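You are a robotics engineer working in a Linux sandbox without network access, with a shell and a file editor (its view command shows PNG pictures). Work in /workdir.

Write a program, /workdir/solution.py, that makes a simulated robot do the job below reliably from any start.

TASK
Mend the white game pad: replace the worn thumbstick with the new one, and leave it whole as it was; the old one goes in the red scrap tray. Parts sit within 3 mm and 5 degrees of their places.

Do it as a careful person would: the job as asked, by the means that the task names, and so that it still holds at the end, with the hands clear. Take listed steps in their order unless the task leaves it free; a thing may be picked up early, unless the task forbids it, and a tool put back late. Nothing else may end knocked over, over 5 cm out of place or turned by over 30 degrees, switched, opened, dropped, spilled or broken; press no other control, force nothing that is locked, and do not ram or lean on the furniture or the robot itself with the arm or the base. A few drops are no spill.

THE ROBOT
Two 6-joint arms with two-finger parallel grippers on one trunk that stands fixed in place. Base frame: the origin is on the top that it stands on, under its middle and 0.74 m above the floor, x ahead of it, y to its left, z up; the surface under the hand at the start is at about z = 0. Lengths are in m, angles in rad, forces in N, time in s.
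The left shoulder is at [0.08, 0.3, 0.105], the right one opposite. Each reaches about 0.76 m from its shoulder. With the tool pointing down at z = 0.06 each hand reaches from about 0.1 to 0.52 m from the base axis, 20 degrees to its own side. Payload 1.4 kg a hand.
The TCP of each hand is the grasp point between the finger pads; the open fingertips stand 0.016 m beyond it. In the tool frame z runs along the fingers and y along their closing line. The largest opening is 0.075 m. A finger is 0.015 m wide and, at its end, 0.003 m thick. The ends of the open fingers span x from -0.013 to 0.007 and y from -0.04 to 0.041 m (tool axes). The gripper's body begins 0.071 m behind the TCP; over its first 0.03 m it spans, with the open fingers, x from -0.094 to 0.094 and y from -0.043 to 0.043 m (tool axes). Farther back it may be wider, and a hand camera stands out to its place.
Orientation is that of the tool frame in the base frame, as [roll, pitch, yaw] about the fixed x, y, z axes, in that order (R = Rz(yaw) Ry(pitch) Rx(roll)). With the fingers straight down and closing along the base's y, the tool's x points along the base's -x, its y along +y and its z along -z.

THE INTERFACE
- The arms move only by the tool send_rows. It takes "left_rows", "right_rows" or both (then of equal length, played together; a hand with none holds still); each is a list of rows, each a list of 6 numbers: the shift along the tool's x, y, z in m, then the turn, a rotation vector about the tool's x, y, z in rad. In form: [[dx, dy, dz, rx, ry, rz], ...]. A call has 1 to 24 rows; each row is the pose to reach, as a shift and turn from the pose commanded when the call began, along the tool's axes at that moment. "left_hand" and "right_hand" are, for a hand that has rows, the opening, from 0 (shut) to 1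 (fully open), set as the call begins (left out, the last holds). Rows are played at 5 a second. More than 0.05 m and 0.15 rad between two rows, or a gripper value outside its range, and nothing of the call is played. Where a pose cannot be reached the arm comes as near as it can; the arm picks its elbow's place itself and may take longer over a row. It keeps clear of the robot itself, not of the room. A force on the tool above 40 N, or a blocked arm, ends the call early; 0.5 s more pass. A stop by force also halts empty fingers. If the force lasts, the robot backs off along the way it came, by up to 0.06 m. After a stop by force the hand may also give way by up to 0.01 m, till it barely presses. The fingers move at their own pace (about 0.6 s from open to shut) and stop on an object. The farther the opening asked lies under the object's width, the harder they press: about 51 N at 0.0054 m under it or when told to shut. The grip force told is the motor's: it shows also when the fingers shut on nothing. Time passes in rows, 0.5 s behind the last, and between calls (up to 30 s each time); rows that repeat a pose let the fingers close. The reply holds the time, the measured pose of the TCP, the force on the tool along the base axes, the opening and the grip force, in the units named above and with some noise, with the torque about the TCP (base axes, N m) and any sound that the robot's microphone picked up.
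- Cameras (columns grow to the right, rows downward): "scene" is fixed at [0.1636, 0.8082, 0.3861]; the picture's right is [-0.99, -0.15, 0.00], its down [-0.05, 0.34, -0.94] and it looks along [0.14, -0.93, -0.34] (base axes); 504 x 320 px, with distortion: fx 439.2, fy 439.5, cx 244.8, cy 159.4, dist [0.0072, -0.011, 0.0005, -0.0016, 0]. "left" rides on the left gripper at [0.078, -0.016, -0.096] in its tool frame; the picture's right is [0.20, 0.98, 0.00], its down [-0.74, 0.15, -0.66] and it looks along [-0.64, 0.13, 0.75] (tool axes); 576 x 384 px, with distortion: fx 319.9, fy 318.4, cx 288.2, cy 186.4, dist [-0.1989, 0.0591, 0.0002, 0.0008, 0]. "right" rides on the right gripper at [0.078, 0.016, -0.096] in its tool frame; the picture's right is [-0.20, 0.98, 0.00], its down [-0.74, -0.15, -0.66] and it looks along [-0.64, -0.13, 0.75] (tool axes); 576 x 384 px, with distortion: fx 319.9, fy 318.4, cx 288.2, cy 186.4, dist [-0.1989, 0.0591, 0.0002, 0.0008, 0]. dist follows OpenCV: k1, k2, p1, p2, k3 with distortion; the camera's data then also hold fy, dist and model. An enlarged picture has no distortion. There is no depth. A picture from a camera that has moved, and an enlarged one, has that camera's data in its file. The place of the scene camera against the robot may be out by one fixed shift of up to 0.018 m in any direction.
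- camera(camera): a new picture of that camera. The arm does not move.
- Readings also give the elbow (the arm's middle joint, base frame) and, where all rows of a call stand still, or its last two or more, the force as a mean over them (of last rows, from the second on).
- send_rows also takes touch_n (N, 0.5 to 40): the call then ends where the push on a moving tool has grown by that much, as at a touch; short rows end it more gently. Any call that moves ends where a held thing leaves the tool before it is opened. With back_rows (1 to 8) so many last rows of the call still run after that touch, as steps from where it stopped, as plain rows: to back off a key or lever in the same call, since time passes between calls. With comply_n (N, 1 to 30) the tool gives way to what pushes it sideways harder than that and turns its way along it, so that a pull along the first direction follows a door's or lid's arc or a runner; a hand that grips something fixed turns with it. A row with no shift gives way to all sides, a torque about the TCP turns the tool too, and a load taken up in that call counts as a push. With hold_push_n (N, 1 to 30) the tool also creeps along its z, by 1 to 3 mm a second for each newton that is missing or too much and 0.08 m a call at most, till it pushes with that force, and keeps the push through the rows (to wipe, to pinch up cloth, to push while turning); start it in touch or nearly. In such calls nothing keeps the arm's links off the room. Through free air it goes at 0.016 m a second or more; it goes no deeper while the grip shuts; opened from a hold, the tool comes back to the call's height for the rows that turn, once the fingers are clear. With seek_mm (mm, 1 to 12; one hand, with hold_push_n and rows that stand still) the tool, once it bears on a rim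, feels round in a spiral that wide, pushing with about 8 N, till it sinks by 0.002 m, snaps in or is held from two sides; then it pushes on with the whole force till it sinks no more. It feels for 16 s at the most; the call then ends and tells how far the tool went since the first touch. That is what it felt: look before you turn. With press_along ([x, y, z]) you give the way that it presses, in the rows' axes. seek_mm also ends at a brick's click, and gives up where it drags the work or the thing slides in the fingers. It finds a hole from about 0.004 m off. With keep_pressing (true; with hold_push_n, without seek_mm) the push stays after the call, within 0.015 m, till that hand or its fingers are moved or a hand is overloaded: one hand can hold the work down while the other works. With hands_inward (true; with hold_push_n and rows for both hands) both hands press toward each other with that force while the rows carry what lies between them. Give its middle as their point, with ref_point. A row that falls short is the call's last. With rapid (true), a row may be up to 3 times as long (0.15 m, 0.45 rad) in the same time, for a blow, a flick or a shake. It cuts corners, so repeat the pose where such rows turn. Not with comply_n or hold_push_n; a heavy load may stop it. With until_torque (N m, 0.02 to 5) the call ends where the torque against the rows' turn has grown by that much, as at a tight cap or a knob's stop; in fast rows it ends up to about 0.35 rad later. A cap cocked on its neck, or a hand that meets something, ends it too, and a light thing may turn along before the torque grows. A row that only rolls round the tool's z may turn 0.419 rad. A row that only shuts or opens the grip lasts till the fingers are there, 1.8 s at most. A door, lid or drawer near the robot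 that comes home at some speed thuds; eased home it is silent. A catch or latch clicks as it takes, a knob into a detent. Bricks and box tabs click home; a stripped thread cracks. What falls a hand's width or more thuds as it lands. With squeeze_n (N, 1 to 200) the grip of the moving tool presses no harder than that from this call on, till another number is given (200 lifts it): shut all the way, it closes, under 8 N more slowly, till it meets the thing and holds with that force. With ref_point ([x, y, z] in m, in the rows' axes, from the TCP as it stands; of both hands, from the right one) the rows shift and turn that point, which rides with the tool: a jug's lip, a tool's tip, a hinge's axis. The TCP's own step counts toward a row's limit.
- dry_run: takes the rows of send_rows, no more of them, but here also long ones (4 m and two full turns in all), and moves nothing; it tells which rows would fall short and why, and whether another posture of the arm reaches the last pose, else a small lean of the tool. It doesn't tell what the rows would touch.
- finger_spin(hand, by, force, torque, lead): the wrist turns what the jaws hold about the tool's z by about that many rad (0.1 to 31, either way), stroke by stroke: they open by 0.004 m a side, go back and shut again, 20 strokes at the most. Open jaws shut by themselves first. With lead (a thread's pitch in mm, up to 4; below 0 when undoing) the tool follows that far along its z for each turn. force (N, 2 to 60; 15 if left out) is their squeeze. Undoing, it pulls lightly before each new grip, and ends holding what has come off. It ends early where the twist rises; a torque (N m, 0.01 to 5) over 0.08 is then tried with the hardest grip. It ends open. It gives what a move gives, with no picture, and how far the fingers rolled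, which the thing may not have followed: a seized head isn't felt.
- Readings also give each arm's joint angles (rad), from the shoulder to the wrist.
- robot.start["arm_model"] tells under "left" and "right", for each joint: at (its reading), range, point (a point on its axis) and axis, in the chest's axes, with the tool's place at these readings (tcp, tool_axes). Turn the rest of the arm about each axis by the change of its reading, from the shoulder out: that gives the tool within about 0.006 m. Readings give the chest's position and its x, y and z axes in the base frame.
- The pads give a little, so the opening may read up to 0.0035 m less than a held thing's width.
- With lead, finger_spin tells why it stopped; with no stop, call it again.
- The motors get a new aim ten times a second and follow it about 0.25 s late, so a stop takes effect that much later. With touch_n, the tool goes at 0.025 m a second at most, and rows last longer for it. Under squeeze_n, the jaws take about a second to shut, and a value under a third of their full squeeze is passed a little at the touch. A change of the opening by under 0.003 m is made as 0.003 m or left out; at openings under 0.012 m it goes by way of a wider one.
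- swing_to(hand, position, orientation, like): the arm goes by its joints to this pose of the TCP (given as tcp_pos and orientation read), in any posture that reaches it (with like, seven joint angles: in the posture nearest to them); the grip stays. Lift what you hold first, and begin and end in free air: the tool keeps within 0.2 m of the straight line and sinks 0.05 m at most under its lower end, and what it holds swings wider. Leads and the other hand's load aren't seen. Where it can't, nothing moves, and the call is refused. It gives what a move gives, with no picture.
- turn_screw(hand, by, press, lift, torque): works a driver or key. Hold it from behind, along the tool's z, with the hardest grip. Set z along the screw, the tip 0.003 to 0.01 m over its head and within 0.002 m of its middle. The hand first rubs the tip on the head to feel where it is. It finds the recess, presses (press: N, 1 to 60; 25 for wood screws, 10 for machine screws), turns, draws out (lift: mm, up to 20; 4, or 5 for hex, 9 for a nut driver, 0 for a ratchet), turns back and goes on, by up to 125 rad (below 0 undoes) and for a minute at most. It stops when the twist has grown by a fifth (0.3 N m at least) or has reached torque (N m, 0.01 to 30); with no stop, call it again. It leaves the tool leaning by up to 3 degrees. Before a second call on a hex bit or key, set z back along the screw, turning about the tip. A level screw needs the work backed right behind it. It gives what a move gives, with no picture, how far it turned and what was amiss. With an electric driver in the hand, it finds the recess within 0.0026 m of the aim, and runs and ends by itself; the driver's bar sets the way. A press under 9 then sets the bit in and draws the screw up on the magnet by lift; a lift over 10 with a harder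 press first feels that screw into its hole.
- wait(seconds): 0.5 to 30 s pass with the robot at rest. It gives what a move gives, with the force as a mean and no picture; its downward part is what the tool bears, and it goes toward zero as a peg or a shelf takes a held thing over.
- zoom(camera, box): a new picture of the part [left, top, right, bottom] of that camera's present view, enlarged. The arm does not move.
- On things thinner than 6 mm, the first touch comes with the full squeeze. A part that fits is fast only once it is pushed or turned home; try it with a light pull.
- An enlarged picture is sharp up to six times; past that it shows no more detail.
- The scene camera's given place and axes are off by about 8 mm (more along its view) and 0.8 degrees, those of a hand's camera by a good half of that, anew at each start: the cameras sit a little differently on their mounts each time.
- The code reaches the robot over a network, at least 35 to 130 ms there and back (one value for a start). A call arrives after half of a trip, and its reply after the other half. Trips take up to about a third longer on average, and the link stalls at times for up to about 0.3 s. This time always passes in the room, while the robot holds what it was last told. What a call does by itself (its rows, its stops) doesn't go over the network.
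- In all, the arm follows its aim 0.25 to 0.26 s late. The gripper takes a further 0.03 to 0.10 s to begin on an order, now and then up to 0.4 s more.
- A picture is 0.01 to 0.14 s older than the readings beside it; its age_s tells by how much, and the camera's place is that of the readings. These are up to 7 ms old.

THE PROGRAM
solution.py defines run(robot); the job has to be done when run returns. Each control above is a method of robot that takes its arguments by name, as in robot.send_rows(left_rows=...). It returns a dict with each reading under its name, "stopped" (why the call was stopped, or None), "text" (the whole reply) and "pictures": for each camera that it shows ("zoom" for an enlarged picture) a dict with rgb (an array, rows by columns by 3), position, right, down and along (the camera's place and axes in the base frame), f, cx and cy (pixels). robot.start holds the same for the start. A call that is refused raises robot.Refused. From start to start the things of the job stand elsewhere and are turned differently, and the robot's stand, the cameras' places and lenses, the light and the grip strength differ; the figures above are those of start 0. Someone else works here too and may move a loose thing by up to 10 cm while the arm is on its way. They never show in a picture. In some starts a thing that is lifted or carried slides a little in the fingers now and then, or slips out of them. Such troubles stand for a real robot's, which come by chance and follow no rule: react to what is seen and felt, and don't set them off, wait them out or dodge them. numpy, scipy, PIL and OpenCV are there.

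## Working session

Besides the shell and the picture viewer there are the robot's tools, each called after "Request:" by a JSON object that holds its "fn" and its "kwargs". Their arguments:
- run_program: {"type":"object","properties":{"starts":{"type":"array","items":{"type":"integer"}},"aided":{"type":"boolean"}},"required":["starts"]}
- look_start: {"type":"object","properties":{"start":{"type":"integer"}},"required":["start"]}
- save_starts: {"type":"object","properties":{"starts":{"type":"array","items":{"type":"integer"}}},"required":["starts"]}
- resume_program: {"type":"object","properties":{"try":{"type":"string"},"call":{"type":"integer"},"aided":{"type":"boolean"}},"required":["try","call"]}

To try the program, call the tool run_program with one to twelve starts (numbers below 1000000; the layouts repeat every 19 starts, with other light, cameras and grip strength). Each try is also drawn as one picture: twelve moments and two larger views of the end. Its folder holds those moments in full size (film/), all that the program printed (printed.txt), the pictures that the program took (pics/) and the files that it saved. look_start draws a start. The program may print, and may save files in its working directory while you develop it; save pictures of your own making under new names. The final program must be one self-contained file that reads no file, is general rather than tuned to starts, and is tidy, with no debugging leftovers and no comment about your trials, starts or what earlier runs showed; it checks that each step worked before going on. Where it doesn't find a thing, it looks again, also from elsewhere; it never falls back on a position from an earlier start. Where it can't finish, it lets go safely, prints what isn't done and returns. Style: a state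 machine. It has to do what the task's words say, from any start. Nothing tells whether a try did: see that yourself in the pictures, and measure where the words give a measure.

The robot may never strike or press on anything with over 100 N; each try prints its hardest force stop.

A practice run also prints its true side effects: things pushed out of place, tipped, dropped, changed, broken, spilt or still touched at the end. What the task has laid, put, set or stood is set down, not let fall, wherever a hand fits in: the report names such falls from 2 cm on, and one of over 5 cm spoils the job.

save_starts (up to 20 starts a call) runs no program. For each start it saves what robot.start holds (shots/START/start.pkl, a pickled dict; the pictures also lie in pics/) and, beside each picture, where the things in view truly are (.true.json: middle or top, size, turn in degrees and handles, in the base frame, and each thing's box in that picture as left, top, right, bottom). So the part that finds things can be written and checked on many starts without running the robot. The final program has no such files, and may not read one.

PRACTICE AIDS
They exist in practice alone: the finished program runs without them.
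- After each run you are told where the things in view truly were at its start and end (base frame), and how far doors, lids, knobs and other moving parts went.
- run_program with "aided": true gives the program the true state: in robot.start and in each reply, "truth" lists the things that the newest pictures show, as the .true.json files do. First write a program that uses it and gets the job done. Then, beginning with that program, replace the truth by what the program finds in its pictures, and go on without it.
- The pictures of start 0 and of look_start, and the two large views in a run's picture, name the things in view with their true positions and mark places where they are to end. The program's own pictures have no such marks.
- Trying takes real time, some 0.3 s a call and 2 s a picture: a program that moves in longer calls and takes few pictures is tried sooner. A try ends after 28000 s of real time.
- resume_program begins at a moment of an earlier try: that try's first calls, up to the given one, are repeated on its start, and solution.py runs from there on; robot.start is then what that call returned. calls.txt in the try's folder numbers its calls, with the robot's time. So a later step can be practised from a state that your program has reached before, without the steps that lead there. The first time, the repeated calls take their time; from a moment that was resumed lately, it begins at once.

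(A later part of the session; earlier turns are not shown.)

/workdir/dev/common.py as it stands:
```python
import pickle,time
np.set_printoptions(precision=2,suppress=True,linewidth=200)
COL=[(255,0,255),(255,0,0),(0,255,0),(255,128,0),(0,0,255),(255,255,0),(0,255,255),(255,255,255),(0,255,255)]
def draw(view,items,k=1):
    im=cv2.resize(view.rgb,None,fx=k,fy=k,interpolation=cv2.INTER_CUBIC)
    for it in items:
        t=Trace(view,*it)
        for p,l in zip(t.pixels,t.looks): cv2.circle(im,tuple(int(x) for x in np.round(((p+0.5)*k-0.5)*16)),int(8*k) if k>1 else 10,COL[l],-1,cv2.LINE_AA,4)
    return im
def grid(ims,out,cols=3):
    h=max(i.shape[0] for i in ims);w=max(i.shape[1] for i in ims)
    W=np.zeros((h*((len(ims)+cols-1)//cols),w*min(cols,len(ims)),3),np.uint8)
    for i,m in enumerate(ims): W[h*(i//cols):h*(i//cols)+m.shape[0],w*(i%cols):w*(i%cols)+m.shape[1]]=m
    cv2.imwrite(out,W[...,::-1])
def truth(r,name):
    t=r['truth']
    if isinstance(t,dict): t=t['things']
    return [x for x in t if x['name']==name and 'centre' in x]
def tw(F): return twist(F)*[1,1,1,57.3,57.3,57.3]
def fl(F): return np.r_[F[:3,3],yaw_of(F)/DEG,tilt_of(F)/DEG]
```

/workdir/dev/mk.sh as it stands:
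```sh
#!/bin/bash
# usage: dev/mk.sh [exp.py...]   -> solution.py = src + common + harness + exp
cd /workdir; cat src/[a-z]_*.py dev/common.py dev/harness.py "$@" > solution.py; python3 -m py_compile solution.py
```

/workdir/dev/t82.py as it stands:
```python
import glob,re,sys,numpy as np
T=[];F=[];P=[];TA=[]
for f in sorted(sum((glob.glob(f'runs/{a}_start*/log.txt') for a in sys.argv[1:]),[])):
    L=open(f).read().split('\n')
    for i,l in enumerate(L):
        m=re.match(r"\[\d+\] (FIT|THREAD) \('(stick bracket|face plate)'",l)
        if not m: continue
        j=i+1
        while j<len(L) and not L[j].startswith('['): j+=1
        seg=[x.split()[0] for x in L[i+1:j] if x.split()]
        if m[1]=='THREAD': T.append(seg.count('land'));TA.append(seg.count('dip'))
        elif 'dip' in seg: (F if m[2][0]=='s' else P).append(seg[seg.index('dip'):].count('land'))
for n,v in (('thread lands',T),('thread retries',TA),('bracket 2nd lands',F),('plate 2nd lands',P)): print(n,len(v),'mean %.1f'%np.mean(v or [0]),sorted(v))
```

```bash
cd /workdir; python3 dev/t82.py 090; grep -E "ROUND|FIT|THREAD|RELEASE|LIFT|Trouble|MEASURE|creep|OFF" runs/090_start121/log.txt | cut -c1-100 | sed 's/  */ /g; s/\. / /g; s/\.\]/]/g'
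```

```text
thread lands 3 mean 10.3 [8, 10, 13]
thread retries 3 mean 0.3 [0, 0, 1]
bracket 2nd lands 4 mean 7.2 [2, 5, 9, 13]
plate 2nd lands 0 mean 0.0 []
ROUND 0
[332] FIT ('stick bracket', 'onto its seat') t=561 real=1
 MEASURE [-0.2 -0.2 32.8 -0.2 -0.6 -0.2]
 MEASURE [-0 0.1 32.6 -0.2 -1 -0.1]
 MEASURE [-2.6 0.2 14.8 -0.3 2 -0.1]
 MEASURE [ 1.2 -0.4 12.3 -0.2 -1 -0.1]
 MEASURE [-0.1 0.5 -0.5 -0.2 0.4 0.1]
[359] RELEASE ('stick bracket', 'onto its seat') t=607 real=51
 OFF stick bracket [ 0.3 -0.6 0.5]
ROUND 1
 OFF stick bracket [ 0.2 -0.7 0.7]
[375] LIFT ('stick bracket', 'aside') t=630 real=71
 MEASURE [ 0.2 -0.1 -0.7 -0.4 -0.4 0.3]
[377] THREAD ('stick bracket', 'aside') t=630 real=73
 MEASURE [-2.2 0 11.6 0.1 1.6 0.1]
 MEASURE [-2 0.4 11 0 1.4 -0.1]
 creep 7.0 z 53.2 [-0.4 1.4 19.6 -0.5 -0.1 -0 ]
 MEASURE [-1.3 -0.9 11.2 0.6 1.2 0.2]
 creep 6.8 z 51.9 [-0 -0.8 18.5 0.1 -0.1 -0 ]
 creep 4.5 z 57.1 [ 1 -0.8 23.7 -0 -1.1 0 ]
 MEASURE [ 1.2 -0.7 23.8 -0.1 -0.9 -0 ]
 OFF sound thumbstick [ 0 -0.6 0.4]
 OFF new thumbstick [0.3 0.2 0.8]
 creep 9.0 z 68.4 [ 2.8 -0.6 34.6 -0.4 -2.8 0 ]
[413] LIFT ('stick bracket', 'aside') t=688 real=128
 MEASURE [ 2.8 -0.4 34.4 -0.4 -2.9 0.2]
 MEASURE [-0.6 -0 38.6 0.3 0.3 -0 ]
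[446] FIT ('stick bracket', 'onto its seat') t=732 real=184
 MEASURE [-0.2 0 31 -0.2 -0.7 -0 ]
 MEASURE [-3 -0.3 17.2 -0.5 2.1 0.2]
 MEASURE [ 0.6 -0.7 10.5 -0.4 -1.4 -0.2]
 MEASURE [ 1.4 0.8 10.4 -0.1 -0.4 0.2]
 MEASURE [ 1 -0.9 11.8 -0.7 -1.5 0.1]
 MEASURE [ 0.6 0.2 9.5 -0.4 -0.9 -0.2]
 MEASURE [-0.3 0 -0.4 0.7 0.4 -0.3]
[481] RELEASE ('stick bracket', 'onto its seat') t=795 real=250
 OFF stick bracket [ 0.1 -1 0.6]
ROUND 2
 OFF stick bracket [ 0.2 -1.3 0.6]
[495] LIFT ('stick bracket', 'aside') t=815 real=268
 MEASURE [-0.2 -0 -0.6 0.1 -0.4 -0 ]
[497] THREAD ('stick bracket', 'aside') t=815 real=270
 MEASURE [-1 0.5 11.2 -0.1 1.7 0 ]
 MEASURE [-1.2 0.1 12.6 -0 1.5 0.1]
 creep 5.4 z 51.0 [-0.6 0.4 17.5 -0.5 0.2 0.1]
 creep 5.5 z 56.7 [ 0.5 0.3 23.2 -0.6 -0.8 0 ]
 MEASURE [ 0.6 0.3 23.4 -0.6 -0.8 -0.1]
 OFF sound thumbstick [ 0.1 -0.6 0.7]
 OFF new thumbstick [0.4 0.1 0.7]
 creep 9.4 z 67.4 [ 2.2 0.3 33.6 -0.8 -2.7 -0 ]
[522] LIFT ('stick bracket', 'aside') t=856 real=312
 MEASURE [ 2.2 0.5 33.7 -0.8 -2.8 0.1]
 MEASURE [-0.3 -0.2 37.7 0.4 0.1 0.2]
[555] FIT ('stick bracket', 'onto its seat') t=900 real=368
 MEASURE [-0.8 0.3 33.7 -0.2 -0.9 0.1]
 MEASURE [ 0.4 -0.4 33 -0.2 -0.6 -0.2]
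 MEASURE [-2.4 0.7 15.6 -0.5 2.2 -0.3]
 MEASURE [ 1.9 -0.1 11.8 -0.9 -1.5 0.1]
 MEASURE [ 1.5 -0.5 11.2 -0.7 -1.2 0.3]
 MEASURE [-0.2 -0.5 -0.5 0.6 0.3 -0.1]
[585] RELEASE ('stick bracket', 'onto its seat') t=954 real=423
 OFF stick bracket [ 0.2 -1.3 0.6]
ROUND 3
 OFF stick bracket [ 0.5 -1.9 0.6]
[603] LIFT ('stick bracket', 'aside') t=980 real=446
 MEASURE [-0.1 0.3 -0.8 -0.1 -0.3 0.1]
[605] THREAD ('stick bracket', 'aside') t=980 real=448
 MEASURE [-0.9 0.6 10.7 0.1 1.6 -0.1]
 MEASURE [-1.3 -0.3 12.3 -0.1 1.4 0.1]
 creep 5.7 z 51.2 [-0.6 -0.3 16.9 -0.5 0.5 -0.1]
 creep 6.1 z 56.7 [ 0.3 -0.1 22.5 -0.5 -0.5 0 ]
 MEASURE [ 0.6 -0.2 22.8 -0.8 -0.2 -0.4]
 OFF sound thumbstick [ 0.1 -0.6 0.6]
 OFF new thumbstick [0.4 0.1 0.8]
 creep 10.0 z 67.8 [ 1.4 -0.2 33.5 -1 -2 -0.4]
[628] LIFT ('stick bracket', 'aside') t=1016 real=485
 MEASURE [ 1.7 0 33.4 -0.9 -2.1 -0.4]
 MEASURE [-1.1 0.3 40 0.1 0.1 0.4]
[659] FIT ('stick bracket', 'onto its seat') t=1058 real=535
 MEASURE [ 0.3 0.4 34.5 -0.2 -1.2 -0 ]
 MEASURE [ 0.7 0.2 33.6 -0.2 -1.1 0.1]
 MEASURE [-2.7 0.6 16 -0.3 2.1 -0.3]
 MEASURE [ 1.6 0.1 13 0.2 -1.6 0 ]
 MEASURE [-0.3 -0.3 -0.6 0.3 0.2 0.1]
[685] RELEASE ('stick bracket', 'onto its seat') t=1105 real=580
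 OFF stick bracket [ 0.1 -1.1 0.5]
```

```bash
cd /workdir && rm -rf dev/src_ctx10a && cp -r src dev/src_ctx10a && dev/mk.sh && cat dev/sum.py
```

```text
# usage: sum.py RUN : one line per try + troubles
import sys,re,glob
for f in sorted(glob.glob(f'/workdir/runs/{sys.argv[1]}*/log.txt')):
    L=open(f).read().split('\n');n=0;step='';out=[];lands=0;low=[]
    for l in L:
        m=re.match(r"\[(\d+)\] (\w+) (?:\('(.*?)', '(.*?)'\))?",l)
        if m: n=int(m[1]);step=(m[3] or '').split(' ')[-1]+'/'+(m[4] or '')[-4:];st=m[2];last=l
        k=re.match(r' +#(\d+) (\w) (\w+) (\S+) len (\d+)',l)
        if k and float(k[4])<0.55: low.append(f'{k[1]}{k[3][:3]}:{k[4][1:]}')
        lands+=l.startswith('   land')
        if l.startswith('PRINT Trouble') : out.append(f'  [{n}] {step} {l[23:170]}')
        if 'pop' in l and st!='PULL' or 'thud' in l or ('snap' in l and st!='PRESS' and 'heard' in l): out.append(f'  [{n}] {step} {st} {l.strip()[:70]}')
    print(f.split('/')[-2],re.sub(r" \(.*\)",'',last),'lands',lands,'low',' '.join(low[:14]),len(low))
    for o in out: print(o)
```

Request:
{"fn": "run_program", "kwargs": {"starts": [126,127,128,129,130,131,132,133,134,135,136,137], "aided": false}}

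```text
start 126: the program ran to its end; ended at 876 s after 547 calls; force stops 0; side effects: none; picture: runs/091_start126/film.png
truly, at the start (base frame, m): game pad body middle [0.369, 0.054, 0.029], turned -74.0 degrees; face plate middle [0.39, 0.06, 0.033], turned -74.0 degrees; direction cross middle [0.385, 0.112, 0.051], turned -74.0 degrees; button disc middle [0.413, 0.014, 0.052], turned -74.0 degrees; red scrap tray middle [0.305, -0.14, 0.019], turned -90.0 degrees; beige work mat middle [0.305, 0.115, 0.003], turned -90.0 degrees; grey work mat middle [0.29, 0.25, -0.128], turned -90.0 degrees; blue usb plug middle [0.461, 0.6, 0.006], turned -180.0 degrees; blue usb plug middle [0.499, 0.6, 0.006], turned 180.0 degrees; game pad leaflet middle [0.631, 0.018, 0.133], turned -77.0 degrees; open computer frame middle [0.27, 0.25, -0.251], turned -90.0 degrees; blue work mat middle [0.29, 0.25, -0.259], turned -90.0 degrees; white usb lead middle [0.405, 0.721, 0.003]; black video lead middle [0.33, 0.721, 0.003]
truly, at the end (base frame, m): game pad body middle [0.37, 0.05, 0.029], turned -72.0 degrees; thumbstick middle [0.378, 0.08, 0.041], turned -72.0 degrees; thumbstick middle [0.393, 0.03, 0.041], turned -72.0 degrees; stick bracket middle [0.39, 0.057, 0.029], turned -73.0 degrees; face plate middle [0.392, 0.058, 0.033], turned -73.0 degrees; direction cross middle [0.385, 0.109, 0.052], turned -72.0 degrees; button disc middle [0.416, 0.012, 0.052], turned -73.0 degrees; worn thumbstick middle [0.303, -0.141, 0.031], turned -2.0 degrees; red scrap tray middle [0.306, -0.139, 0.019], turned -90.0 degrees; beige work mat middle [0.306, 0.116, 0.003], turned -90.0 degrees; grey work mat middle [0.29, 0.25, -0.128], turned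 -90.0 degrees; blue usb plug middle [0.461, 0.6, 0.006], turned -180.0 degrees; blue usb plug middle [0.499, 0.6, 0.006], turned 180.0 degrees; open computer frame middle [0.27, 0.25, -0.251], turned -90.0 degrees; blue work mat middle [0.29, 0.25, -0.259], turned -90.0 degrees; black video lead middle [0.33, 0.721, 0.003]
Done: new thumbstick aside
Done: game pad to the work place
Done: direction cross aside
Done: button disc aside
Done: face plate aside
Done: lock cap aside
Done: stick bracket aside
Done: sound thumbstick checked
Done: worn thumbstick into the tray
Done: new thumbstick onto its seat
Done: sound thumbstick checked
Done: stick bracket onto its seat
Done: sound thumbstick checked
Done: new thumbstick checked
Done: lock cap onto its seat
Done: face plate onto its seat
Done: direction cross onto its seat
Done: button disc onto its seat
Done: game pad back to its place
The game pad is mended.

start 127: the program ran to its end; ended at 948 s after 583 calls; force stops 0; side effects: none; picture: runs/091_start127/film.png
truly, at the start (base frame, m): game pad body middle [0.356, 0.183, 0.029], turned -93.0 degrees; thumbstick middle [0.225, -0.095, 0.027], turned -90.0 degrees; thumbstick middle [0.37, 0.156, 0.041], turned -93.0 degrees; stick bracket middle [0.376, 0.182, 0.029], turned -93.0 degrees; face plate middle [0.378, 0.182, 0.033], turned -93.0 degrees; direction cross middle [0.39, 0.232, 0.051], turned -93.0 degrees; button disc middle [0.385, 0.13, 0.052], turned -93.0 degrees; worn thumbstick middle [0.373, 0.208, 0.041], turned -93.0 degrees; red scrap tray middle [0.305, -0.19, 0.019], turned -90.0 degrees; game pad leaflet middle [0.615, 0.127, 0.133], turned -97.0 degrees; beige work mat middle [0.305, 0.065, 0.003], turned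 -90.0 degrees; white usb plug middle [0.386, 0.55, 0.006], turned -180.0 degrees; white usb plug middle [0.424, 0.55, 0.006], turned 180.0 degrees; blue usb plug middle [0.461, 0.55, 0.006], turned -180.0 degrees; blue usb plug middle [0.499, 0.55, 0.006], turned 180.0 degrees; white usb lead middle [0.405, 0.671, 0.003]
truly, at the end (base frame, m): game pad body middle [0.35, 0.175, 0.029], turned -94.0 degrees; thumbstick middle [0.368, 0.2, 0.041], turned 176.0 degrees; thumbstick middle [0.363, 0.148, 0.041], turned -94.0 degrees; stick bracket middle [0.37, 0.174, 0.029], turned -94.0 degrees; face plate middle [0.373, 0.173, 0.033], turned -94.0 degrees; direction cross middle [0.385, 0.223, 0.051], turned -94.0 degrees; button disc middle [0.378, 0.122, 0.052], turned -94.0 degrees; worn thumbstick middle [0.308, -0.191, 0.031], turned 1.0 degrees; red scrap tray top [0.305, -0.189, 0.01], turned -90.0 degrees; red scrap tray middle [0.305, -0.189, 0.019], turned -90.0 degrees; white usb plug middle [0.386, 0.55, 0.006], turned -180.0 degrees; white usb plug middle [0.424, 0.55, 0.006], turned 180.0 degrees; beige work mat middle [0.305, 0.066, 0.003], turned -90.0 degrees; blue usb plug middle [0.461, 0.55, 0.006], turned -180.0 degrees; blue usb plug middle [0.499, 0.55, 0.006], turned 180.0 degrees; game pad leaflet middle [0.615, 0.127, 0.133], turned -97.0 degrees
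Done: new thumbstick aside
Done: game pad to the work place
Done: direction cross aside
Done: button disc aside
Done: face plate aside
Done: lock cap aside
Done: stick bracket aside
Done: sound thumbstick checked
Done: worn thumbstick into the tray
Done: new thumbstick onto its seat
Done: sound thumbstick checked
Trouble in state 'carry': the stick bracket has slid to the very fingertips
Done: stick bracket aside
Done: sound thumbstick checked
Done: new thumbstick checked
Done: stick bracket onto its seat
Done: sound thumbstick checked
Done: new thumbstick checked
Done: lock cap onto its seat
Done: face plate onto its seat
Done: direction cross onto its seat
Done: button disc onto its seat
Done: game pad back to its place
The game pad is mended.

start 128: the program ran to its end; ended at 972 s after 581 calls; force stops 0; side effects: none; picture: runs/091_start128/film.png
truly, at the start (base frame, m): game pad body middle [0.341, 0.176, 0.029], turned -110.0 degrees; thumbstick middle [0.337, -0.082, 0.027], turned 136.0 degrees; thumbstick middle [0.346, 0.146, 0.041], turned -110.0 degrees; stick bracket middle [0.359, 0.169, 0.029], turned -110.0 degrees; face plate middle [0.362, 0.168, 0.033], turned -110.0 degrees; direction cross middle [0.388, 0.213, 0.051], turned -110.0 degrees; button disc middle [0.353, 0.117, 0.052], turned -110.0 degrees; worn thumbstick middle [0.364, 0.195, 0.041], turned -110.0 degrees; red scrap tray middle [0.355, -0.19, 0.019], turned -90.0 degrees; beige work mat middle [0.355, 0.065, 0.003], turned -90.0 degrees; black video plug middle [0.399, 0.55, 0.006], turned 180.0 degrees; black video plug middle [0.361, 0.55, 0.006], turned -180.0 degrees; white usb plug middle [0.436, 0.55, 0.006], turned -180.0 degrees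; yellow network plug middle [0.324, 0.548, 0.007], turned 180.0 degrees; white usb plug middle [0.474, 0.55, 0.006], turned 180.0 degrees; yellow network plug middle [0.286, 0.548, 0.007], turned -180.0 degrees
truly, at the end (base frame, m): game pad body middle [0.329, 0.183, 0.029], turned -109.0 degrees; thumbstick middle [0.351, 0.202, 0.041], turned 161.0 degrees; thumbstick middle [0.335, 0.153, 0.041], turned -109.0 degrees; stick bracket middle [0.347, 0.177, 0.029], turned -109.0 degrees; face plate middle [0.35, 0.175, 0.033], turned -109.0 degrees; direction cross middle [0.375, 0.221, 0.051], turned -109.0 degrees; button disc middle [0.342, 0.124, 0.052], turned -109.0 degrees; worn thumbstick middle [0.358, -0.19, 0.031], turned -92.0 degrees; red scrap tray top [0.355, -0.19, 0.01], turned -90.0 degrees; red scrap tray middle [0.355, -0.19, 0.019], turned -90.0 degrees; yellow network plug middle [0.324, 0.548, 0.007], turned 180.0 degrees; yellow network plug middle [0.286, 0.548, 0.007], turned -180.0 degrees; black video plug middle [0.361, 0.55, 0.006], turned -180.0 degrees; green audio plug middle [0.249, 0.548, 0.006], turned 180.0 degrees; black video plug middle [0.399, 0.55, 0.006], turned 180.0 degrees; green audio plug middle [0.211, 0.548, 0.006], turned -180.0 degrees
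Done: new thumbstick aside
Done: game pad to the work place
Done: direction cross aside
Done: button disc aside
Done: face plate aside
Done: lock cap aside
Done: stick bracket aside
Done: sound thumbstick checked
Done: worn thumbstick into the tray
Done: new thumbstick onto its seat
Done: sound thumbstick checked
Done: stick bracket onto its seat
Done: sound thumbstick checked
Done: new thumbstick checked
Done: lock cap onto its seat
Done: face plate onto its seat
Done: direction cross onto its seat
Done: button disc onto its seat
Done: game pad back to its place
The game pad is mended.

start 129: the program ran to its end; ended at 897 s after 567 calls; force stops 0; side effects: none; picture: runs/091_start129/film.png
truly, at the start (base frame, m): game pad body middle [0.356, 0.108, 0.029], turned -76.0 degrees; thumbstick middle [0.225, -0.045, 0.027], turned -90.0 degrees; thumbstick middle [0.377, 0.087, 0.041], turned -76.0 degrees; stick bracket middle [0.375, 0.113, 0.029], turned -76.0 degrees; face plate middle [0.377, 0.114, 0.033], turned -76.0 degrees; direction cross middle [0.374, 0.165, 0.051], turned -76.0 degrees; button disc middle [0.399, 0.066, 0.052], turned -76.0 degrees; worn thumbstick middle [0.364, 0.137, 0.041], turned -76.0 degrees; red scrap tray top [0.305, -0.14, 0.01], turned -90.0 degrees; red scrap tray middle [0.305, -0.14, 0.019], turned -90.0 degrees; beige work mat middle [0.305, 0.115, 0.003], turned -90.0 degrees; game pad leaflet middle [0.618, 0.059, 0.133], turned -77.0 degrees; white usb plug middle [0.386, 0.6, 0.006], turned -180.0 degrees; white usb plug middle [0.424, 0.6, 0.006], turned 180.0 degrees; black video plug middle [0.349, 0.6, 0.006], turned 180.0 degrees; blue usb plug middle [0.461, 0.6, 0.006],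 turned -180.0 degrees
truly, at the end (base frame, m): game pad body middle [0.35, 0.108, 0.029], turned -77.0 degrees; thumbstick middle [0.359, 0.137, 0.041], turned -77.0 degrees; thumbstick middle [0.371, 0.086, 0.041], turned -77.0 degrees; stick bracket middle [0.37, 0.112, 0.029], turned -76.0 degrees; face plate middle [0.372, 0.113, 0.033], turned -77.0 degrees; direction cross middle [0.369, 0.165, 0.051], turned -76.0 degrees; button disc middle [0.392, 0.066, 0.052], turned -76.0 degrees; worn thumbstick middle [0.309, -0.142, 0.031], turned 1.0 degrees; red scrap tray top [0.305, -0.14, 0.01], turned -90.0 degrees; red scrap tray middle [0.305, -0.14, 0.019], turned -90.0 degrees; beige work mat middle [0.305, 0.115, 0.003], turned -90.0 degrees; black video plug middle [0.311, 0.6, 0.006], turned -180.0 degrees; black video plug middle [0.349, 0.6, 0.006], turned 180.0 degrees; yellow network plug middle [0.274, 0.598, 0.007], turned 180.0 degrees; white usb plug middle [0.386, 0.6, 0.006], turned -180.0 degrees; yellow network plug middle [0.236, 0.598, 0.007], turned -180.0 degrees
Done: new thumbstick aside
Done: game pad to the work place
Done: direction cross aside
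Done: button disc aside
Done: face plate aside
Done: lock cap aside
Done: stick bracket aside
Done: sound thumbstick checked
Done: worn thumbstick into the tray
Done: new thumbstick onto its seat
Done: sound thumbstick checked
Done: stick bracket onto its seat
Done: sound thumbstick checked
Done: new thumbstick checked
Done: lock cap onto its seat
Done: face plate onto its seat
Done: direction cross onto its seat
Done: button disc onto its seat
Done: game pad back to its place
The game pad is mended.

start 130: the program ran to its end; ended at 1021 s after 619 calls; force stops 0; side effects: none; picture: runs/091_start130/film.png
truly, at the start (base frame, m): game pad body middle [0.296, 0.197, 0.029], turned -118.0 degrees; thumbstick middle [0.286, -0.074, 0.027], turned -169.0 degrees; thumbstick middle [0.298, 0.167, 0.041], turned -118.0 degrees; face plate middle [0.316, 0.187, 0.033], turned -118.0 degrees; direction cross middle [0.348, 0.228, 0.051], turned -118.0 degrees; button disc middle [0.3, 0.137, 0.052], turned -118.0 degrees; worn thumbstick middle [0.322, 0.213, 0.041], turned -118.0 degrees; red scrap tray middle [0.305, -0.19, 0.019], turned -90.0 degrees; beige work mat middle [0.305, 0.065, 0.003], turned -90.0 degrees; white usb plug middle [0.386, 0.55, 0.006], turned -180.0 degrees; white usb plug middle [0.424, 0.55, 0.006], turned 180.0 degrees; black video plug middle [0.349, 0.55, 0.006], turned 180.0 degrees; blue usb plug middle [0.461, 0.55, 0.006], turned -180.0 degrees; black video plug middle [0.311, 0.55, 0.006], turned -180.0 degrees; blue usb plug middle [0.499, 0.55, 0.006], turned 180.0 degrees; yellow network plug middle [0.274, 0.548, 0.007], turned 180.0 degrees
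truly, at the end (base frame, m): game pad body middle [0.286, 0.196, 0.029], turned -118.0 degrees; thumbstick middle [0.312, 0.212, 0.041], turned -118.0 degrees; thumbstick middle [0.287, 0.166, 0.041], turned -118.0 degrees; stick bracket middle [0.303, 0.187, 0.029], turned -118.0 degrees; face plate middle [0.306, 0.185, 0.033], turned -118.0 degrees; direction cross middle [0.338, 0.226, 0.051], turned -118.0 degrees; button disc middle [0.29, 0.136, 0.052], turned -118.0 degrees; worn thumbstick middle [0.303, -0.189, 0.031], turned -93.0 degrees; red scrap tray top [0.305, -0.19, 0.01], turned -90.0 degrees; red scrap tray middle [0.305, -0.19, 0.019], turned -90.0 degrees; black video plug middle [0.311, 0.55, 0.006], turned -180.0 degrees; black video plug middle [0.349, 0.55, 0.006], turned 180.0 degrees; yellow network plug middle [0.274, 0.548, 0.007], turned 180.0 degrees; white usb plug middle [0.386, 0.55, 0.006], turned -180.0 degrees; yellow network plug middle [0.236, 0.548, 0.007], turned -180.0 degrees; white usb plug middle [0.424, 0.55, 0.006], turned 180.0 degrees
Done: new thumbstick aside
Done: game pad to the work place
Done: direction cross aside
Done: button disc aside
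Done: face plate aside
Done: lock cap aside
Done: stick bracket aside
Done: sound thumbstick checked
Done: worn thumbstick into the tray
Done: new thumbstick onto its seat
Done: sound thumbstick checked
Trouble in state 'carry': the left arm was stopped: stopped in row 6 (left hand): the held thing left the tool; the commanded pose is now the measured one
Done: stick bracket aside
Done: sound thumbstick checked
Done: new thumbstick checked
Done: stick bracket onto its seat
Done: sound thumbstick checked
Done: new thumbstick checked
Done: lock cap onto its seat
Done: face plate onto its seat
Done: direction cross onto its seat
Done: button disc onto its seat
Done: game pad back to its place
The game pad is mended.

start 131: the program ran to its end; ended at 863 s after 544 calls; force stops 0; side effects: none; picture: runs/091_start131/film.png
truly, at the start (base frame, m): game pad body middle [0.305, 0.192, 0.029], turned -119.0 degrees; thumbstick middle [0.306, 0.162, 0.041], turned -119.0 degrees; face plate middle [0.325, 0.181, 0.033], turned -119.0 degrees; direction cross middle [0.357, 0.221, 0.051], turned -119.0 degrees; button disc middle [0.308, 0.132, 0.052], turned -119.0 degrees; worn thumbstick middle [0.331, 0.207, 0.041], turned -119.0 degrees; red scrap tray middle [0.305, -0.19, 0.019], turned -90.0 degrees; beige work mat middle [0.305, 0.065, 0.003], turned -90.0 degrees; white usb plug middle [0.386, 0.55, 0.006], turned -180.0 degrees; white usb plug middle [0.424, 0.55, 0.006], turned 180.0 degrees; black video plug middle [0.349, 0.55, 0.006], turned 180.0 degrees; blue usb plug middle [0.461, 0.55, 0.006], turned -180.0 degrees; black video plug middle [0.311, 0.55, 0.006], turned -180.0 degrees; blue usb plug middle [0.499, 0.55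, 0.006], turned 180.0 degrees; game pad leaflet middle [0.614, 0.022, 0.133], turned -100.0 degrees; white usb lead middle [0.405, 0.671, 0.003]
truly, at the end (base frame, m): game pad body middle [0.3, 0.191, 0.029], turned -119.0 degrees; thumbstick middle [0.326, 0.206, 0.041], turned -119.0 degrees; thumbstick middle [0.301, 0.161, 0.041], turned -119.0 degrees; stick bracket middle [0.317, 0.181, 0.029], turned -118.0 degrees; face plate middle [0.32, 0.18, 0.033], turned -119.0 degrees; direction cross middle [0.352, 0.221, 0.051], turned -118.0 degrees; button disc middle [0.303, 0.131, 0.052], turned -119.0 degrees; worn thumbstick middle [0.308, -0.19, 0.031], turned 2.0 degrees; red scrap tray top [0.306, -0.189, 0.01], turned -90.0 degrees; red scrap tray middle [0.306, -0.189, 0.019], turned -90.0 degrees; black video plug middle [0.311, 0.55, 0.006], turned -180.0 degrees; black video plug middle [0.349, 0.55, 0.006], turned 180.0 degrees; white usb plug middle [0.386, 0.55, 0.006], turned -180.0 degrees; white usb plug middle [0.424, 0.55, 0.006], turned 180.0 degrees; blue usb plug middle [0.461, 0.55, 0.006], turned -180.0 degrees; beige work mat middle [0.306, 0.066, 0.003], turned -90.0 degrees
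Done: new thumbstick aside
Done: game pad to the work place
Done: direction cross aside
Done: button disc aside
Done: face plate aside
Done: lock cap aside
Done: stick bracket aside
Done: sound thumbstick checked
Done: worn thumbstick into the tray
Done: new thumbstick onto its seat
Done: sound thumbstick checked
Done: stick bracket onto its seat
Done: sound thumbstick checked
Done: new thumbstick checked
Done: lock cap onto its seat
Done: face plate onto its seat
Trouble in state 'grasp': the direction cross is not where it was
Done: direction cross onto its seat
Done: button disc onto its seat
Done: game pad back to its place
The game pad is mended.

start 132: the program ran to its end; ended at 881 s after 541 calls; force stops 0; side effects: none; picture: runs/091_start132/film.png
truly, at the start (base frame, m): game pad body middle [0.406, 0.095, 0.029], turned -109.0 degrees; thumbstick middle [0.275, -0.045, 0.027], turned -90.0 degrees; thumbstick middle [0.413, 0.065, 0.041], turned -109.0 degrees; stick bracket middle [0.425, 0.089, 0.029], turned -109.0 degrees; face plate middle [0.428, 0.088, 0.033], turned -109.0 degrees; direction cross middle [0.453, 0.133, 0.051], turned -109.0 degrees; button disc middle [0.42, 0.037, 0.052], turned -109.0 degrees; worn thumbstick middle [0.43, 0.115, 0.041], turned -109.0 degrees; red scrap tray top [0.355, -0.14, 0.01], turned -90.0 degrees; red scrap tray middle [0.355, -0.14, 0.019], turned -90.0 degrees; beige work mat middle [0.355, 0.115, 0.003], turned -90.0 degrees; black video plug middle [0.361, 0.6, 0.006], turned -180.0 degrees; white usb plug middle [0.436, 0.6, 0.006], turned -180.0 degrees; yellow network plug middle [0.324, 0.598, 0.007], turned 180.0 degrees; white usb plug middle [0.474, 0.6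, 0.006], turned 180.0 degrees; blue usb plug middle [0.511, 0.6, 0.006], turned -180.0 degrees
truly, at the end (base frame, m): game pad body middle [0.409, 0.084, 0.029], turned -110.0 degrees; thumbstick middle [0.433, 0.103, 0.041], turned -110.0 degrees; thumbstick middle [0.414, 0.054, 0.041], turned -111.0 degrees; stick bracket middle [0.428, 0.077, 0.029], turned -111.0 degrees; face plate middle [0.43, 0.076, 0.033], turned -111.0 degrees; direction cross middle [0.456, 0.121, 0.051], turned -110.0 degrees; button disc middle [0.421, 0.025, 0.052], turned -111.0 degrees; worn thumbstick middle [0.354, -0.142, 0.031], turned 2.0 degrees; red scrap tray top [0.355, -0.14, 0.01], turned -90.0 degrees; red scrap tray middle [0.355, -0.14, 0.019], turned -90.0 degrees; beige work mat middle [0.355, 0.115, 0.003], turned -90.0 degrees; white usb plug middle [0.436, 0.6, 0.006], turned -180.0 degrees; green audio plug middle [0.211, 0.598, 0.006], turned -180.0 degrees; white usb plug middle [0.474, 0.6, 0.006], turned 180.0 degrees; blue usb plug middle [0.511, 0.6, 0.006], turned -180.0 degrees; blue usb plug middle [0.549, 0.6, 0.006], turned 180.0 degrees
Done: new thumbstick aside
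Done: game pad to the work place
Done: direction cross aside
Done: button disc aside
Done: face plate aside
Done: lock cap aside
Done: stick bracket aside
Done: sound thumbstick checked
Done: worn thumbstick into the tray
Done: new thumbstick onto its seat
Done: sound thumbstick checked
Done: stick bracket onto its seat
Done: sound thumbstick checked
Done: new thumbstick checked
Done: lock cap onto its seat
Done: face plate onto its seat
Done: direction cross onto its seat
Done: button disc onto its seat
Done: game pad back to its place
The game pad is mended.

start 133: the program ran to its end; ended at 905 s after 557 calls; force stops 0; side effects: none; picture: runs/091_start133/film.png
truly, at the start (base frame, m): game pad body middle [0.262, 0.23, 0.029], turned -82.0 degrees; thumbstick middle [0.225, -0.045, 0.027], turned -90.0 degrees; thumbstick middle [0.281, 0.206, 0.041], turned -82.0 degrees; face plate middle [0.285, 0.233, 0.033], turned -82.0 degrees; direction cross middle [0.287, 0.285, 0.051], turned -82.0 degrees; button disc middle [0.301, 0.184, 0.052], turned -82.0 degrees; worn thumbstick middle [0.274, 0.258, 0.041], turned -82.0 degrees; red scrap tray top [0.305, -0.14, 0.01], turned -90.0 degrees; red scrap tray middle [0.305, -0.14, 0.019], turned -90.0 degrees; beige work mat middle [0.305, 0.115, 0.003], turned -90.0 degrees; game pad leaflet middle [0.589, 0.149, 0.133], turned -93.0 degrees; white usb plug middle [0.386, 0.6, 0.006], turned -180.0 degrees; white usb plug middle [0.424, 0.6, 0.006], turned 180.0 degrees; black video plug middle [0.349, 0.6, 0.006], turned 180.0 degrees; blue usb plug middle [0.461, 0.6, 0.006], turned -180.0 degrees; black video plug middle [0.311, 0.6, 0.006], turned -180.0 degrees
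truly, at the end (base frame, m): game pad body middle [0.263, 0.223, 0.029], turned -82.0 degrees; thumbstick middle [0.275, 0.251, 0.041], turned -82.0 degrees; thumbstick middle [0.282, 0.199, 0.041], turned -82.0 degrees; stick bracket middle [0.283, 0.226, 0.029], turned -83.0 degrees; face plate middle [0.286, 0.226, 0.033], turned -82.0 degrees; direction cross middle [0.288, 0.278, 0.052], turned -82.0 degrees; button disc middle [0.301, 0.177, 0.052], turned -82.0 degrees; worn thumbstick middle [0.303, -0.141, 0.031], turned 0.0 degrees; red scrap tray middle [0.305, -0.14, 0.019], turned -90.0 degrees; beige work mat middle [0.305, 0.115, 0.003], turned -90.0 degrees; black video plug middle [0.349, 0.6, 0.006], turned 180.0 degrees; black video plug middle [0.311, 0.6, 0.006], turned -180.0 degrees; white usb plug middle [0.386, 0.6, 0.006], turned -180.0 degrees; game pad leaflet middle [0.589, 0.149, 0.133], turned -93.0 degrees; white usb plug middle [0.424, 0.6, 0.006], turned 180.0 degrees; blue usb plug middle [0.461, 0.6, 0.006], turned -180.0 degrees
Done: new thumbstick aside
Done: game pad to the work place
Done: direction cross aside
Done: button disc aside
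Done: face plate aside
Done: lock cap aside
Done: stick bracket aside
Done: sound thumbstick checked
Done: worn thumbstick into the tray
Done: new thumbstick onto its seat
Done: sound thumbstick checked
Done: stick bracket onto its seat
Done: sound thumbstick checked
Done: new thumbstick checked
Done: lock cap onto its seat
Done: face plate onto its seat
Done: direction cross onto its seat
Done: button disc onto its seat
Done: game pad back to its place
The game pad is mended.

start 134: the program ran to its end; ended at 3779 s after 1067 calls; force stops 0; side effects: none; picture: runs/091_start134/film.png
truly, at the start (base frame, m): game pad body middle [0.312, 0.154, 0.029], turned -68.0 degrees; thumbstick middle [0.275, -0.145, 0.027], turned -90.0 degrees; thumbstick middle [0.336, 0.136, 0.041], turned -68.0 degrees; face plate middle [0.333, 0.162, 0.033], turned -68.0 degrees; direction cross middle [0.322, 0.213, 0.051], turned -68.0 degrees; button disc middle [0.36, 0.119, 0.052], turned -68.0 degrees; worn thumbstick middle [0.317, 0.184, 0.041], turned -68.0 degrees; red scrap tray top [0.355, -0.24, 0.01], turned -90.0 degrees; red scrap tray middle [0.355, -0.24, 0.019], turned -90.0 degrees; black video plug middle [0.399, 0.5, 0.006], turned 180.0 degrees; black video plug middle [0.361, 0.5, 0.006], turned -180.0 degrees; white usb plug middle [0.436, 0.5, 0.006], turned -180.0 degrees; yellow network plug middle [0.324, 0.498, 0.007], turned 180.0 degrees; white usb plug middle [0.474, 0.5, 0.006], turned 180.0 degrees; blue usb plug middle [0.511, 0.5, 0.006], turned -180.0 degrees; beige work mat middle [0.355, 0.015, 0.003], turned -90.0 degrees
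truly, at the end (base frame, m): game pad body middle [0.307, 0.054, 0.029], turned -31.0 degrees; thumbstick middle [0.35, -0.172, 0.028], turned -85.0 degrees; thumbstick middle [0.338, 0.054, 0.041], turned -31.0 degrees; stick bracket middle [0.376, 0.293, 0.01], turned -33.0 degrees; lock cap middle [0.278, 0.304, 0.011], turned -33.0 degrees; face plate middle [0.361, 0.192, 0.019], turned -33.0 degrees; direction cross middle [0.251, 0.188, 0.011], turned -31.0 degrees; button disc middle [0.268, 0.248, 0.011], turned -32.0 degrees; worn thumbstick middle [0.355, -0.24, 0.031], turned 0.0 degrees; red scrap tray top [0.355, -0.24, 0.01], turned -90.0 degrees; red scrap tray middle [0.355, -0.24, 0.019], turned -90.0 degrees; yellow network plug middle [0.324, 0.498, 0.007], turned 180.0 degrees; black video plug middle [0.361, 0.5, 0.006], turned -180.0 degrees; yellow network plug middle [0.286, 0.498, 0.007], turned -180.0 degrees; black video plug middle [0.399, 0.5, 0.006], turned 180.0 degrees; green audio plug middle [0.249, 0.498, 0.006], turned 180.0 degrees
Done: new thumbstick aside
Done: game pad to the work place
Done: direction cross aside
Done: button disc aside
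Done: face plate aside
Done: lock cap aside
Done: stick bracket aside
Done: sound thumbstick checked
Done: worn thumbstick into the tray
Trouble in state 'find': the new thumbstick is nowhere to be seen
Trouble in state 'locate': the new thumbstick is nowhere to be seen
Trouble in state 'locate': the new thumbstick is nowhere to be seen
Trouble in state 'locate': the new thumbstick is nowhere to be seen
Trouble in state 'locate': the new thumbstick is nowhere to be seen
Trouble in state 'locate': the new thumbstick is nowhere to be seen
Not done: new thumbstick onto its seat
Not done: sound thumbstick checked
Not done: stick bracket onto its seat
Not done: sound thumbstick checked
Not done: new thumbstick checked
Not done: lock cap onto its seat
Not done: face plate onto its seat
Not done: direction cross onto its seat
Not done: button disc onto its seat
Not done: game pad back to its place

start 135: the program ran to its end; ended at 949 s after 570 calls; force stops 0; side effects: none; picture: runs/091_start135/film.png
truly, at the start (base frame, m): game pad body middle [0.354, 0.169, 0.029], turned -81.0 degrees; thumbstick middle [0.225, -0.095, 0.027], turned -90.0 degrees; thumbstick middle [0.373, 0.146, 0.041], turned -81.0 degrees; stick bracket middle [0.374, 0.172, 0.029], turned -81.0 degrees; face plate middle [0.376, 0.172, 0.033], turned -81.0 degrees; direction cross middle [0.377, 0.224, 0.051], turned -81.0 degrees; button disc middle [0.393, 0.123, 0.052], turned -81.0 degrees; worn thumbstick middle [0.365, 0.197, 0.041], turned -81.0 degrees; red scrap tray middle [0.305, -0.19, 0.019], turned -90.0 degrees; beige work mat middle [0.305, 0.065, 0.003], turned -90.0 degrees; white usb plug middle [0.386, 0.55, 0.006], turned -180.0 degrees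; white usb plug middle [0.424, 0.55, 0.006], turned 180.0 degrees; black video plug middle [0.349, 0.55, 0.006], turned 180.0 degrees; blue usb plug middle [0.461, 0.55, 0.006], turned -180.0 degrees; black video plug middle [0.311, 0.55, 0.006], turned -180.0 degrees; blue usb plug middle [0.499, 0.55, 0.006], turned 180.0 degrees
truly, at the end (base frame, m): game pad body middle [0.35, 0.168, 0.029], turned -82.0 degrees; thumbstick middle [0.362, 0.195, 0.041], turned -82.0 degrees; thumbstick middle [0.368, 0.144, 0.041], turned -82.0 degrees; stick bracket middle [0.369, 0.17, 0.029], turned -82.0 degrees; face plate middle [0.372, 0.171, 0.033], turned -83.0 degrees; direction cross middle [0.374, 0.222, 0.051], turned -82.0 degrees; button disc middle [0.388, 0.121, 0.052], turned -83.0 degrees; worn thumbstick middle [0.304, -0.192, 0.031], turned 1.0 degrees; red scrap tray top [0.306, -0.189, 0.01], turned -90.0 degrees; red scrap tray middle [0.306, -0.189, 0.019], turned -90.0 degrees; black video plug middle [0.311, 0.55, 0.006], turned -180.0 degrees; black video plug middle [0.349, 0.55, 0.006], turned 180.0 degrees; yellow network plug middle [0.274, 0.548, 0.007], turned 180.0 degrees; white usb plug middle [0.386, 0.55, 0.006], turned -180.0 degrees; yellow network plug middle [0.236, 0.548, 0.007], turned -180.0 degrees; white usb plug middle [0.424, 0.55, 0.006], turned 180.0 degrees
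Done: new thumbstick aside
Done: game pad to the work place
Done: direction cross aside
Done: button disc aside
Done: face plate aside
Done: lock cap aside
Done: stick bracket aside
Done: sound thumbstick checked
Trouble in state 'find': the worn thumbstick is not on its seat
Done: worn thumbstick into the tray
Done: new thumbstick onto its seat
Done: sound thumbstick checked
Done: stick bracket onto its seat
Done: sound thumbstick checked
Done: new thumbstick checked
Done: lock cap onto its seat
Done: face plate onto its seat
Done: direction cross onto its seat
Done: button disc onto its seat
Done: game pad back to its place
The game pad is mended.

start 136: the program ran to its end; ended at 885 s after 569 calls; force stops 0; side effects: none; picture: runs/091_start136/film.png
truly, at the start (base frame, m): game pad body middle [0.301, 0.108, 0.029], turned -103.0 degrees; thumbstick middle [0.275, -0.145, 0.027], turned -90.0 degrees; thumbstick middle [0.311, 0.079, 0.041], turned -103.0 degrees; face plate middle [0.323, 0.103, 0.033], turned -103.0 degrees; direction cross middle [0.343, 0.15, 0.051], turned -103.0 degrees; button disc middle [0.321, 0.051, 0.052], turned -103.0 degrees; worn thumbstick middle [0.322, 0.13, 0.041], turned -103.0 degrees; red scrap tray top [0.355, -0.24, 0.01], turned -90.0 degrees; red scrap tray middle [0.355, -0.24, 0.019], turned -90.0 degrees; black video plug middle [0.399, 0.5, 0.006], turned 180.0 degrees; black video plug middle [0.361, 0.5, 0.006], turned -180.0 degrees; white usb plug middle [0.436, 0.5, 0.006], turned -180.0 degrees; yellow network plug middle [0.324, 0.498, 0.007], turned 180.0 degrees; white usb plug middle [0.474, 0.5, 0.006], turned 180.0 degrees; blue usb plug middle [0.511, 0.5, 0.006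], turned -180.0 degrees; blue usb plug middle [0.549, 0.5, 0.006], turned 180.0 degrees
truly, at the end (base frame, m): game pad body middle [0.298, 0.106, 0.029], turned -103.0 degrees; thumbstick middle [0.319, 0.128, 0.041], turned -102.0 degrees; thumbstick middle [0.307, 0.077, 0.041], turned -102.0 degrees; stick bracket middle [0.317, 0.102, 0.029], turned -103.0 degrees; face plate middle [0.32, 0.101, 0.033], turned -103.0 degrees; direction cross middle [0.34, 0.149, 0.051], turned -102.0 degrees; button disc middle [0.318, 0.049, 0.052], turned -103.0 degrees; worn thumbstick middle [0.353, -0.242, 0.031], turned 0.0 degrees; red scrap tray top [0.355, -0.239, 0.01], turned -90.0 degrees; red scrap tray middle [0.355, -0.239, 0.019], turned -90.0 degrees; yellow network plug middle [0.324, 0.498, 0.007], turned 180.0 degrees; black video plug middle [0.361, 0.5, 0.006], turned -180.0 degrees; black video plug middle [0.399, 0.5, 0.006], turned 180.0 degrees; white usb plug middle [0.436, 0.5, 0.006], turned -180.0 degrees; white usb plug middle [0.474, 0.5, 0.006], turned 180.0 degrees; blue usb plug middle [0.511, 0.5, 0.006], turned -180.0 degrees
Done: new thumbstick aside
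Done: game pad to the work place
Done: direction cross aside
Done: button disc aside
Done: face plate aside
Done: lock cap aside
Done: stick bracket aside
Done: sound thumbstick checked
Done: worn thumbstick into the tray
Done: new thumbstick onto its seat
Done: sound thumbstick checked
Done: stick bracket onto its seat
Done: sound thumbstick checked
Done: new thumbstick checked
Done: lock cap onto its seat
Done: face plate onto its seat
Done: direction cross onto its seat
Done: button disc onto its seat
Done: game pad back to its place
The game pad is mended.

start 137: the program ran to its end; ended at 932 s after 588 calls; force stops 0; side effects: none; picture: runs/091_start137/film.png
truly, at the start (base frame, m): game pad body middle [0.404, 0.133, 0.029], turned -43.0 degrees; thumbstick middle [0.275, -0.145, 0.027], turned -90.0 degrees; thumbstick middle [0.433, 0.127, 0.041], turned -43.0 degrees; stick bracket middle [0.417, 0.148, 0.029], turned -43.0 degrees; face plate middle [0.419, 0.15, 0.033], turned -43.0 degrees; direction cross middle [0.387, 0.191, 0.051], turned -43.0 degrees; button disc middle [0.463, 0.122, 0.052], turned -43.0 degrees; worn thumbstick middle [0.395, 0.162, 0.041], turned -43.0 degrees; red scrap tray top [0.355, -0.24, 0.01], turned -90.0 degrees; red scrap tray middle [0.355, -0.24, 0.019], turned -90.0 degrees; black video plug middle [0.399, 0.5, 0.006], turned 180.0 degrees; black video plug middle [0.361, 0.5, 0.006], turned -180.0 degrees; white usb plug middle [0.436, 0.5, 0.006], turned -180.0 degrees; white usb plug middle [0.474, 0.5, 0.006], turned 180.0 degrees; blue usb plug middle [0.511, 0.5, 0.006], turned -180.0 degrees; blue usb plug middle [0.549, 0.5, 0.006], turned 180.0 degrees
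truly, at the end (base frame, m): game pad body middle [0.405, 0.127, 0.029], turned -44.0 degrees; thumbstick middle [0.397, 0.157, 0.041], turned -44.0 degrees; thumbstick middle [0.435, 0.121, 0.041], turned -44.0 degrees; stick bracket middle [0.419, 0.142, 0.029], turned -44.0 degrees; face plate middle [0.421, 0.144, 0.033], turned -44.0 degrees; direction cross middle [0.39, 0.185, 0.051], turned -43.0 degrees; button disc middle [0.464, 0.115, 0.052], turned -44.0 degrees; worn thumbstick middle [0.355, -0.238, 0.031], turned -94.0 degrees; red scrap tray top [0.355, -0.239, 0.01], turned -90.0 degrees; red scrap tray middle [0.355, -0.239, 0.019], turned -90.0 degrees; black video plug middle [0.361, 0.5, 0.006], turned -180.0 degrees; black video plug middle [0.399, 0.5, 0.006], turned 180.0 degrees; white usb plug middle [0.436, 0.5, 0.006], turned -180.0 degrees; white usb plug middle [0.474, 0.5, 0.006], turned 180.0 degrees; blue usb plug middle [0.511, 0.5, 0.006], turned -180.0 degrees; black video lead middle [0.38, 0.621, 0.003]
Done: new thumbstick aside
Done: game pad to the work place
Done: direction cross aside
Done: button disc aside
Done: face plate aside
Done: lock cap aside
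Done: stick bracket aside
Done: sound thumbstick checked
Done: worn thumbstick into the tray
Done: new thumbstick onto its seat
Done: sound thumbstick checked
Done: stick bracket onto its seat
Done: sound thumbstick checked
Done: new thumbstick checked
Done: lock cap onto its seat
Done: face plate onto its seat
Done: direction cross onto its seat
Done: button disc onto its seat
Done: game pad back to its place
The game pad is mended.
```

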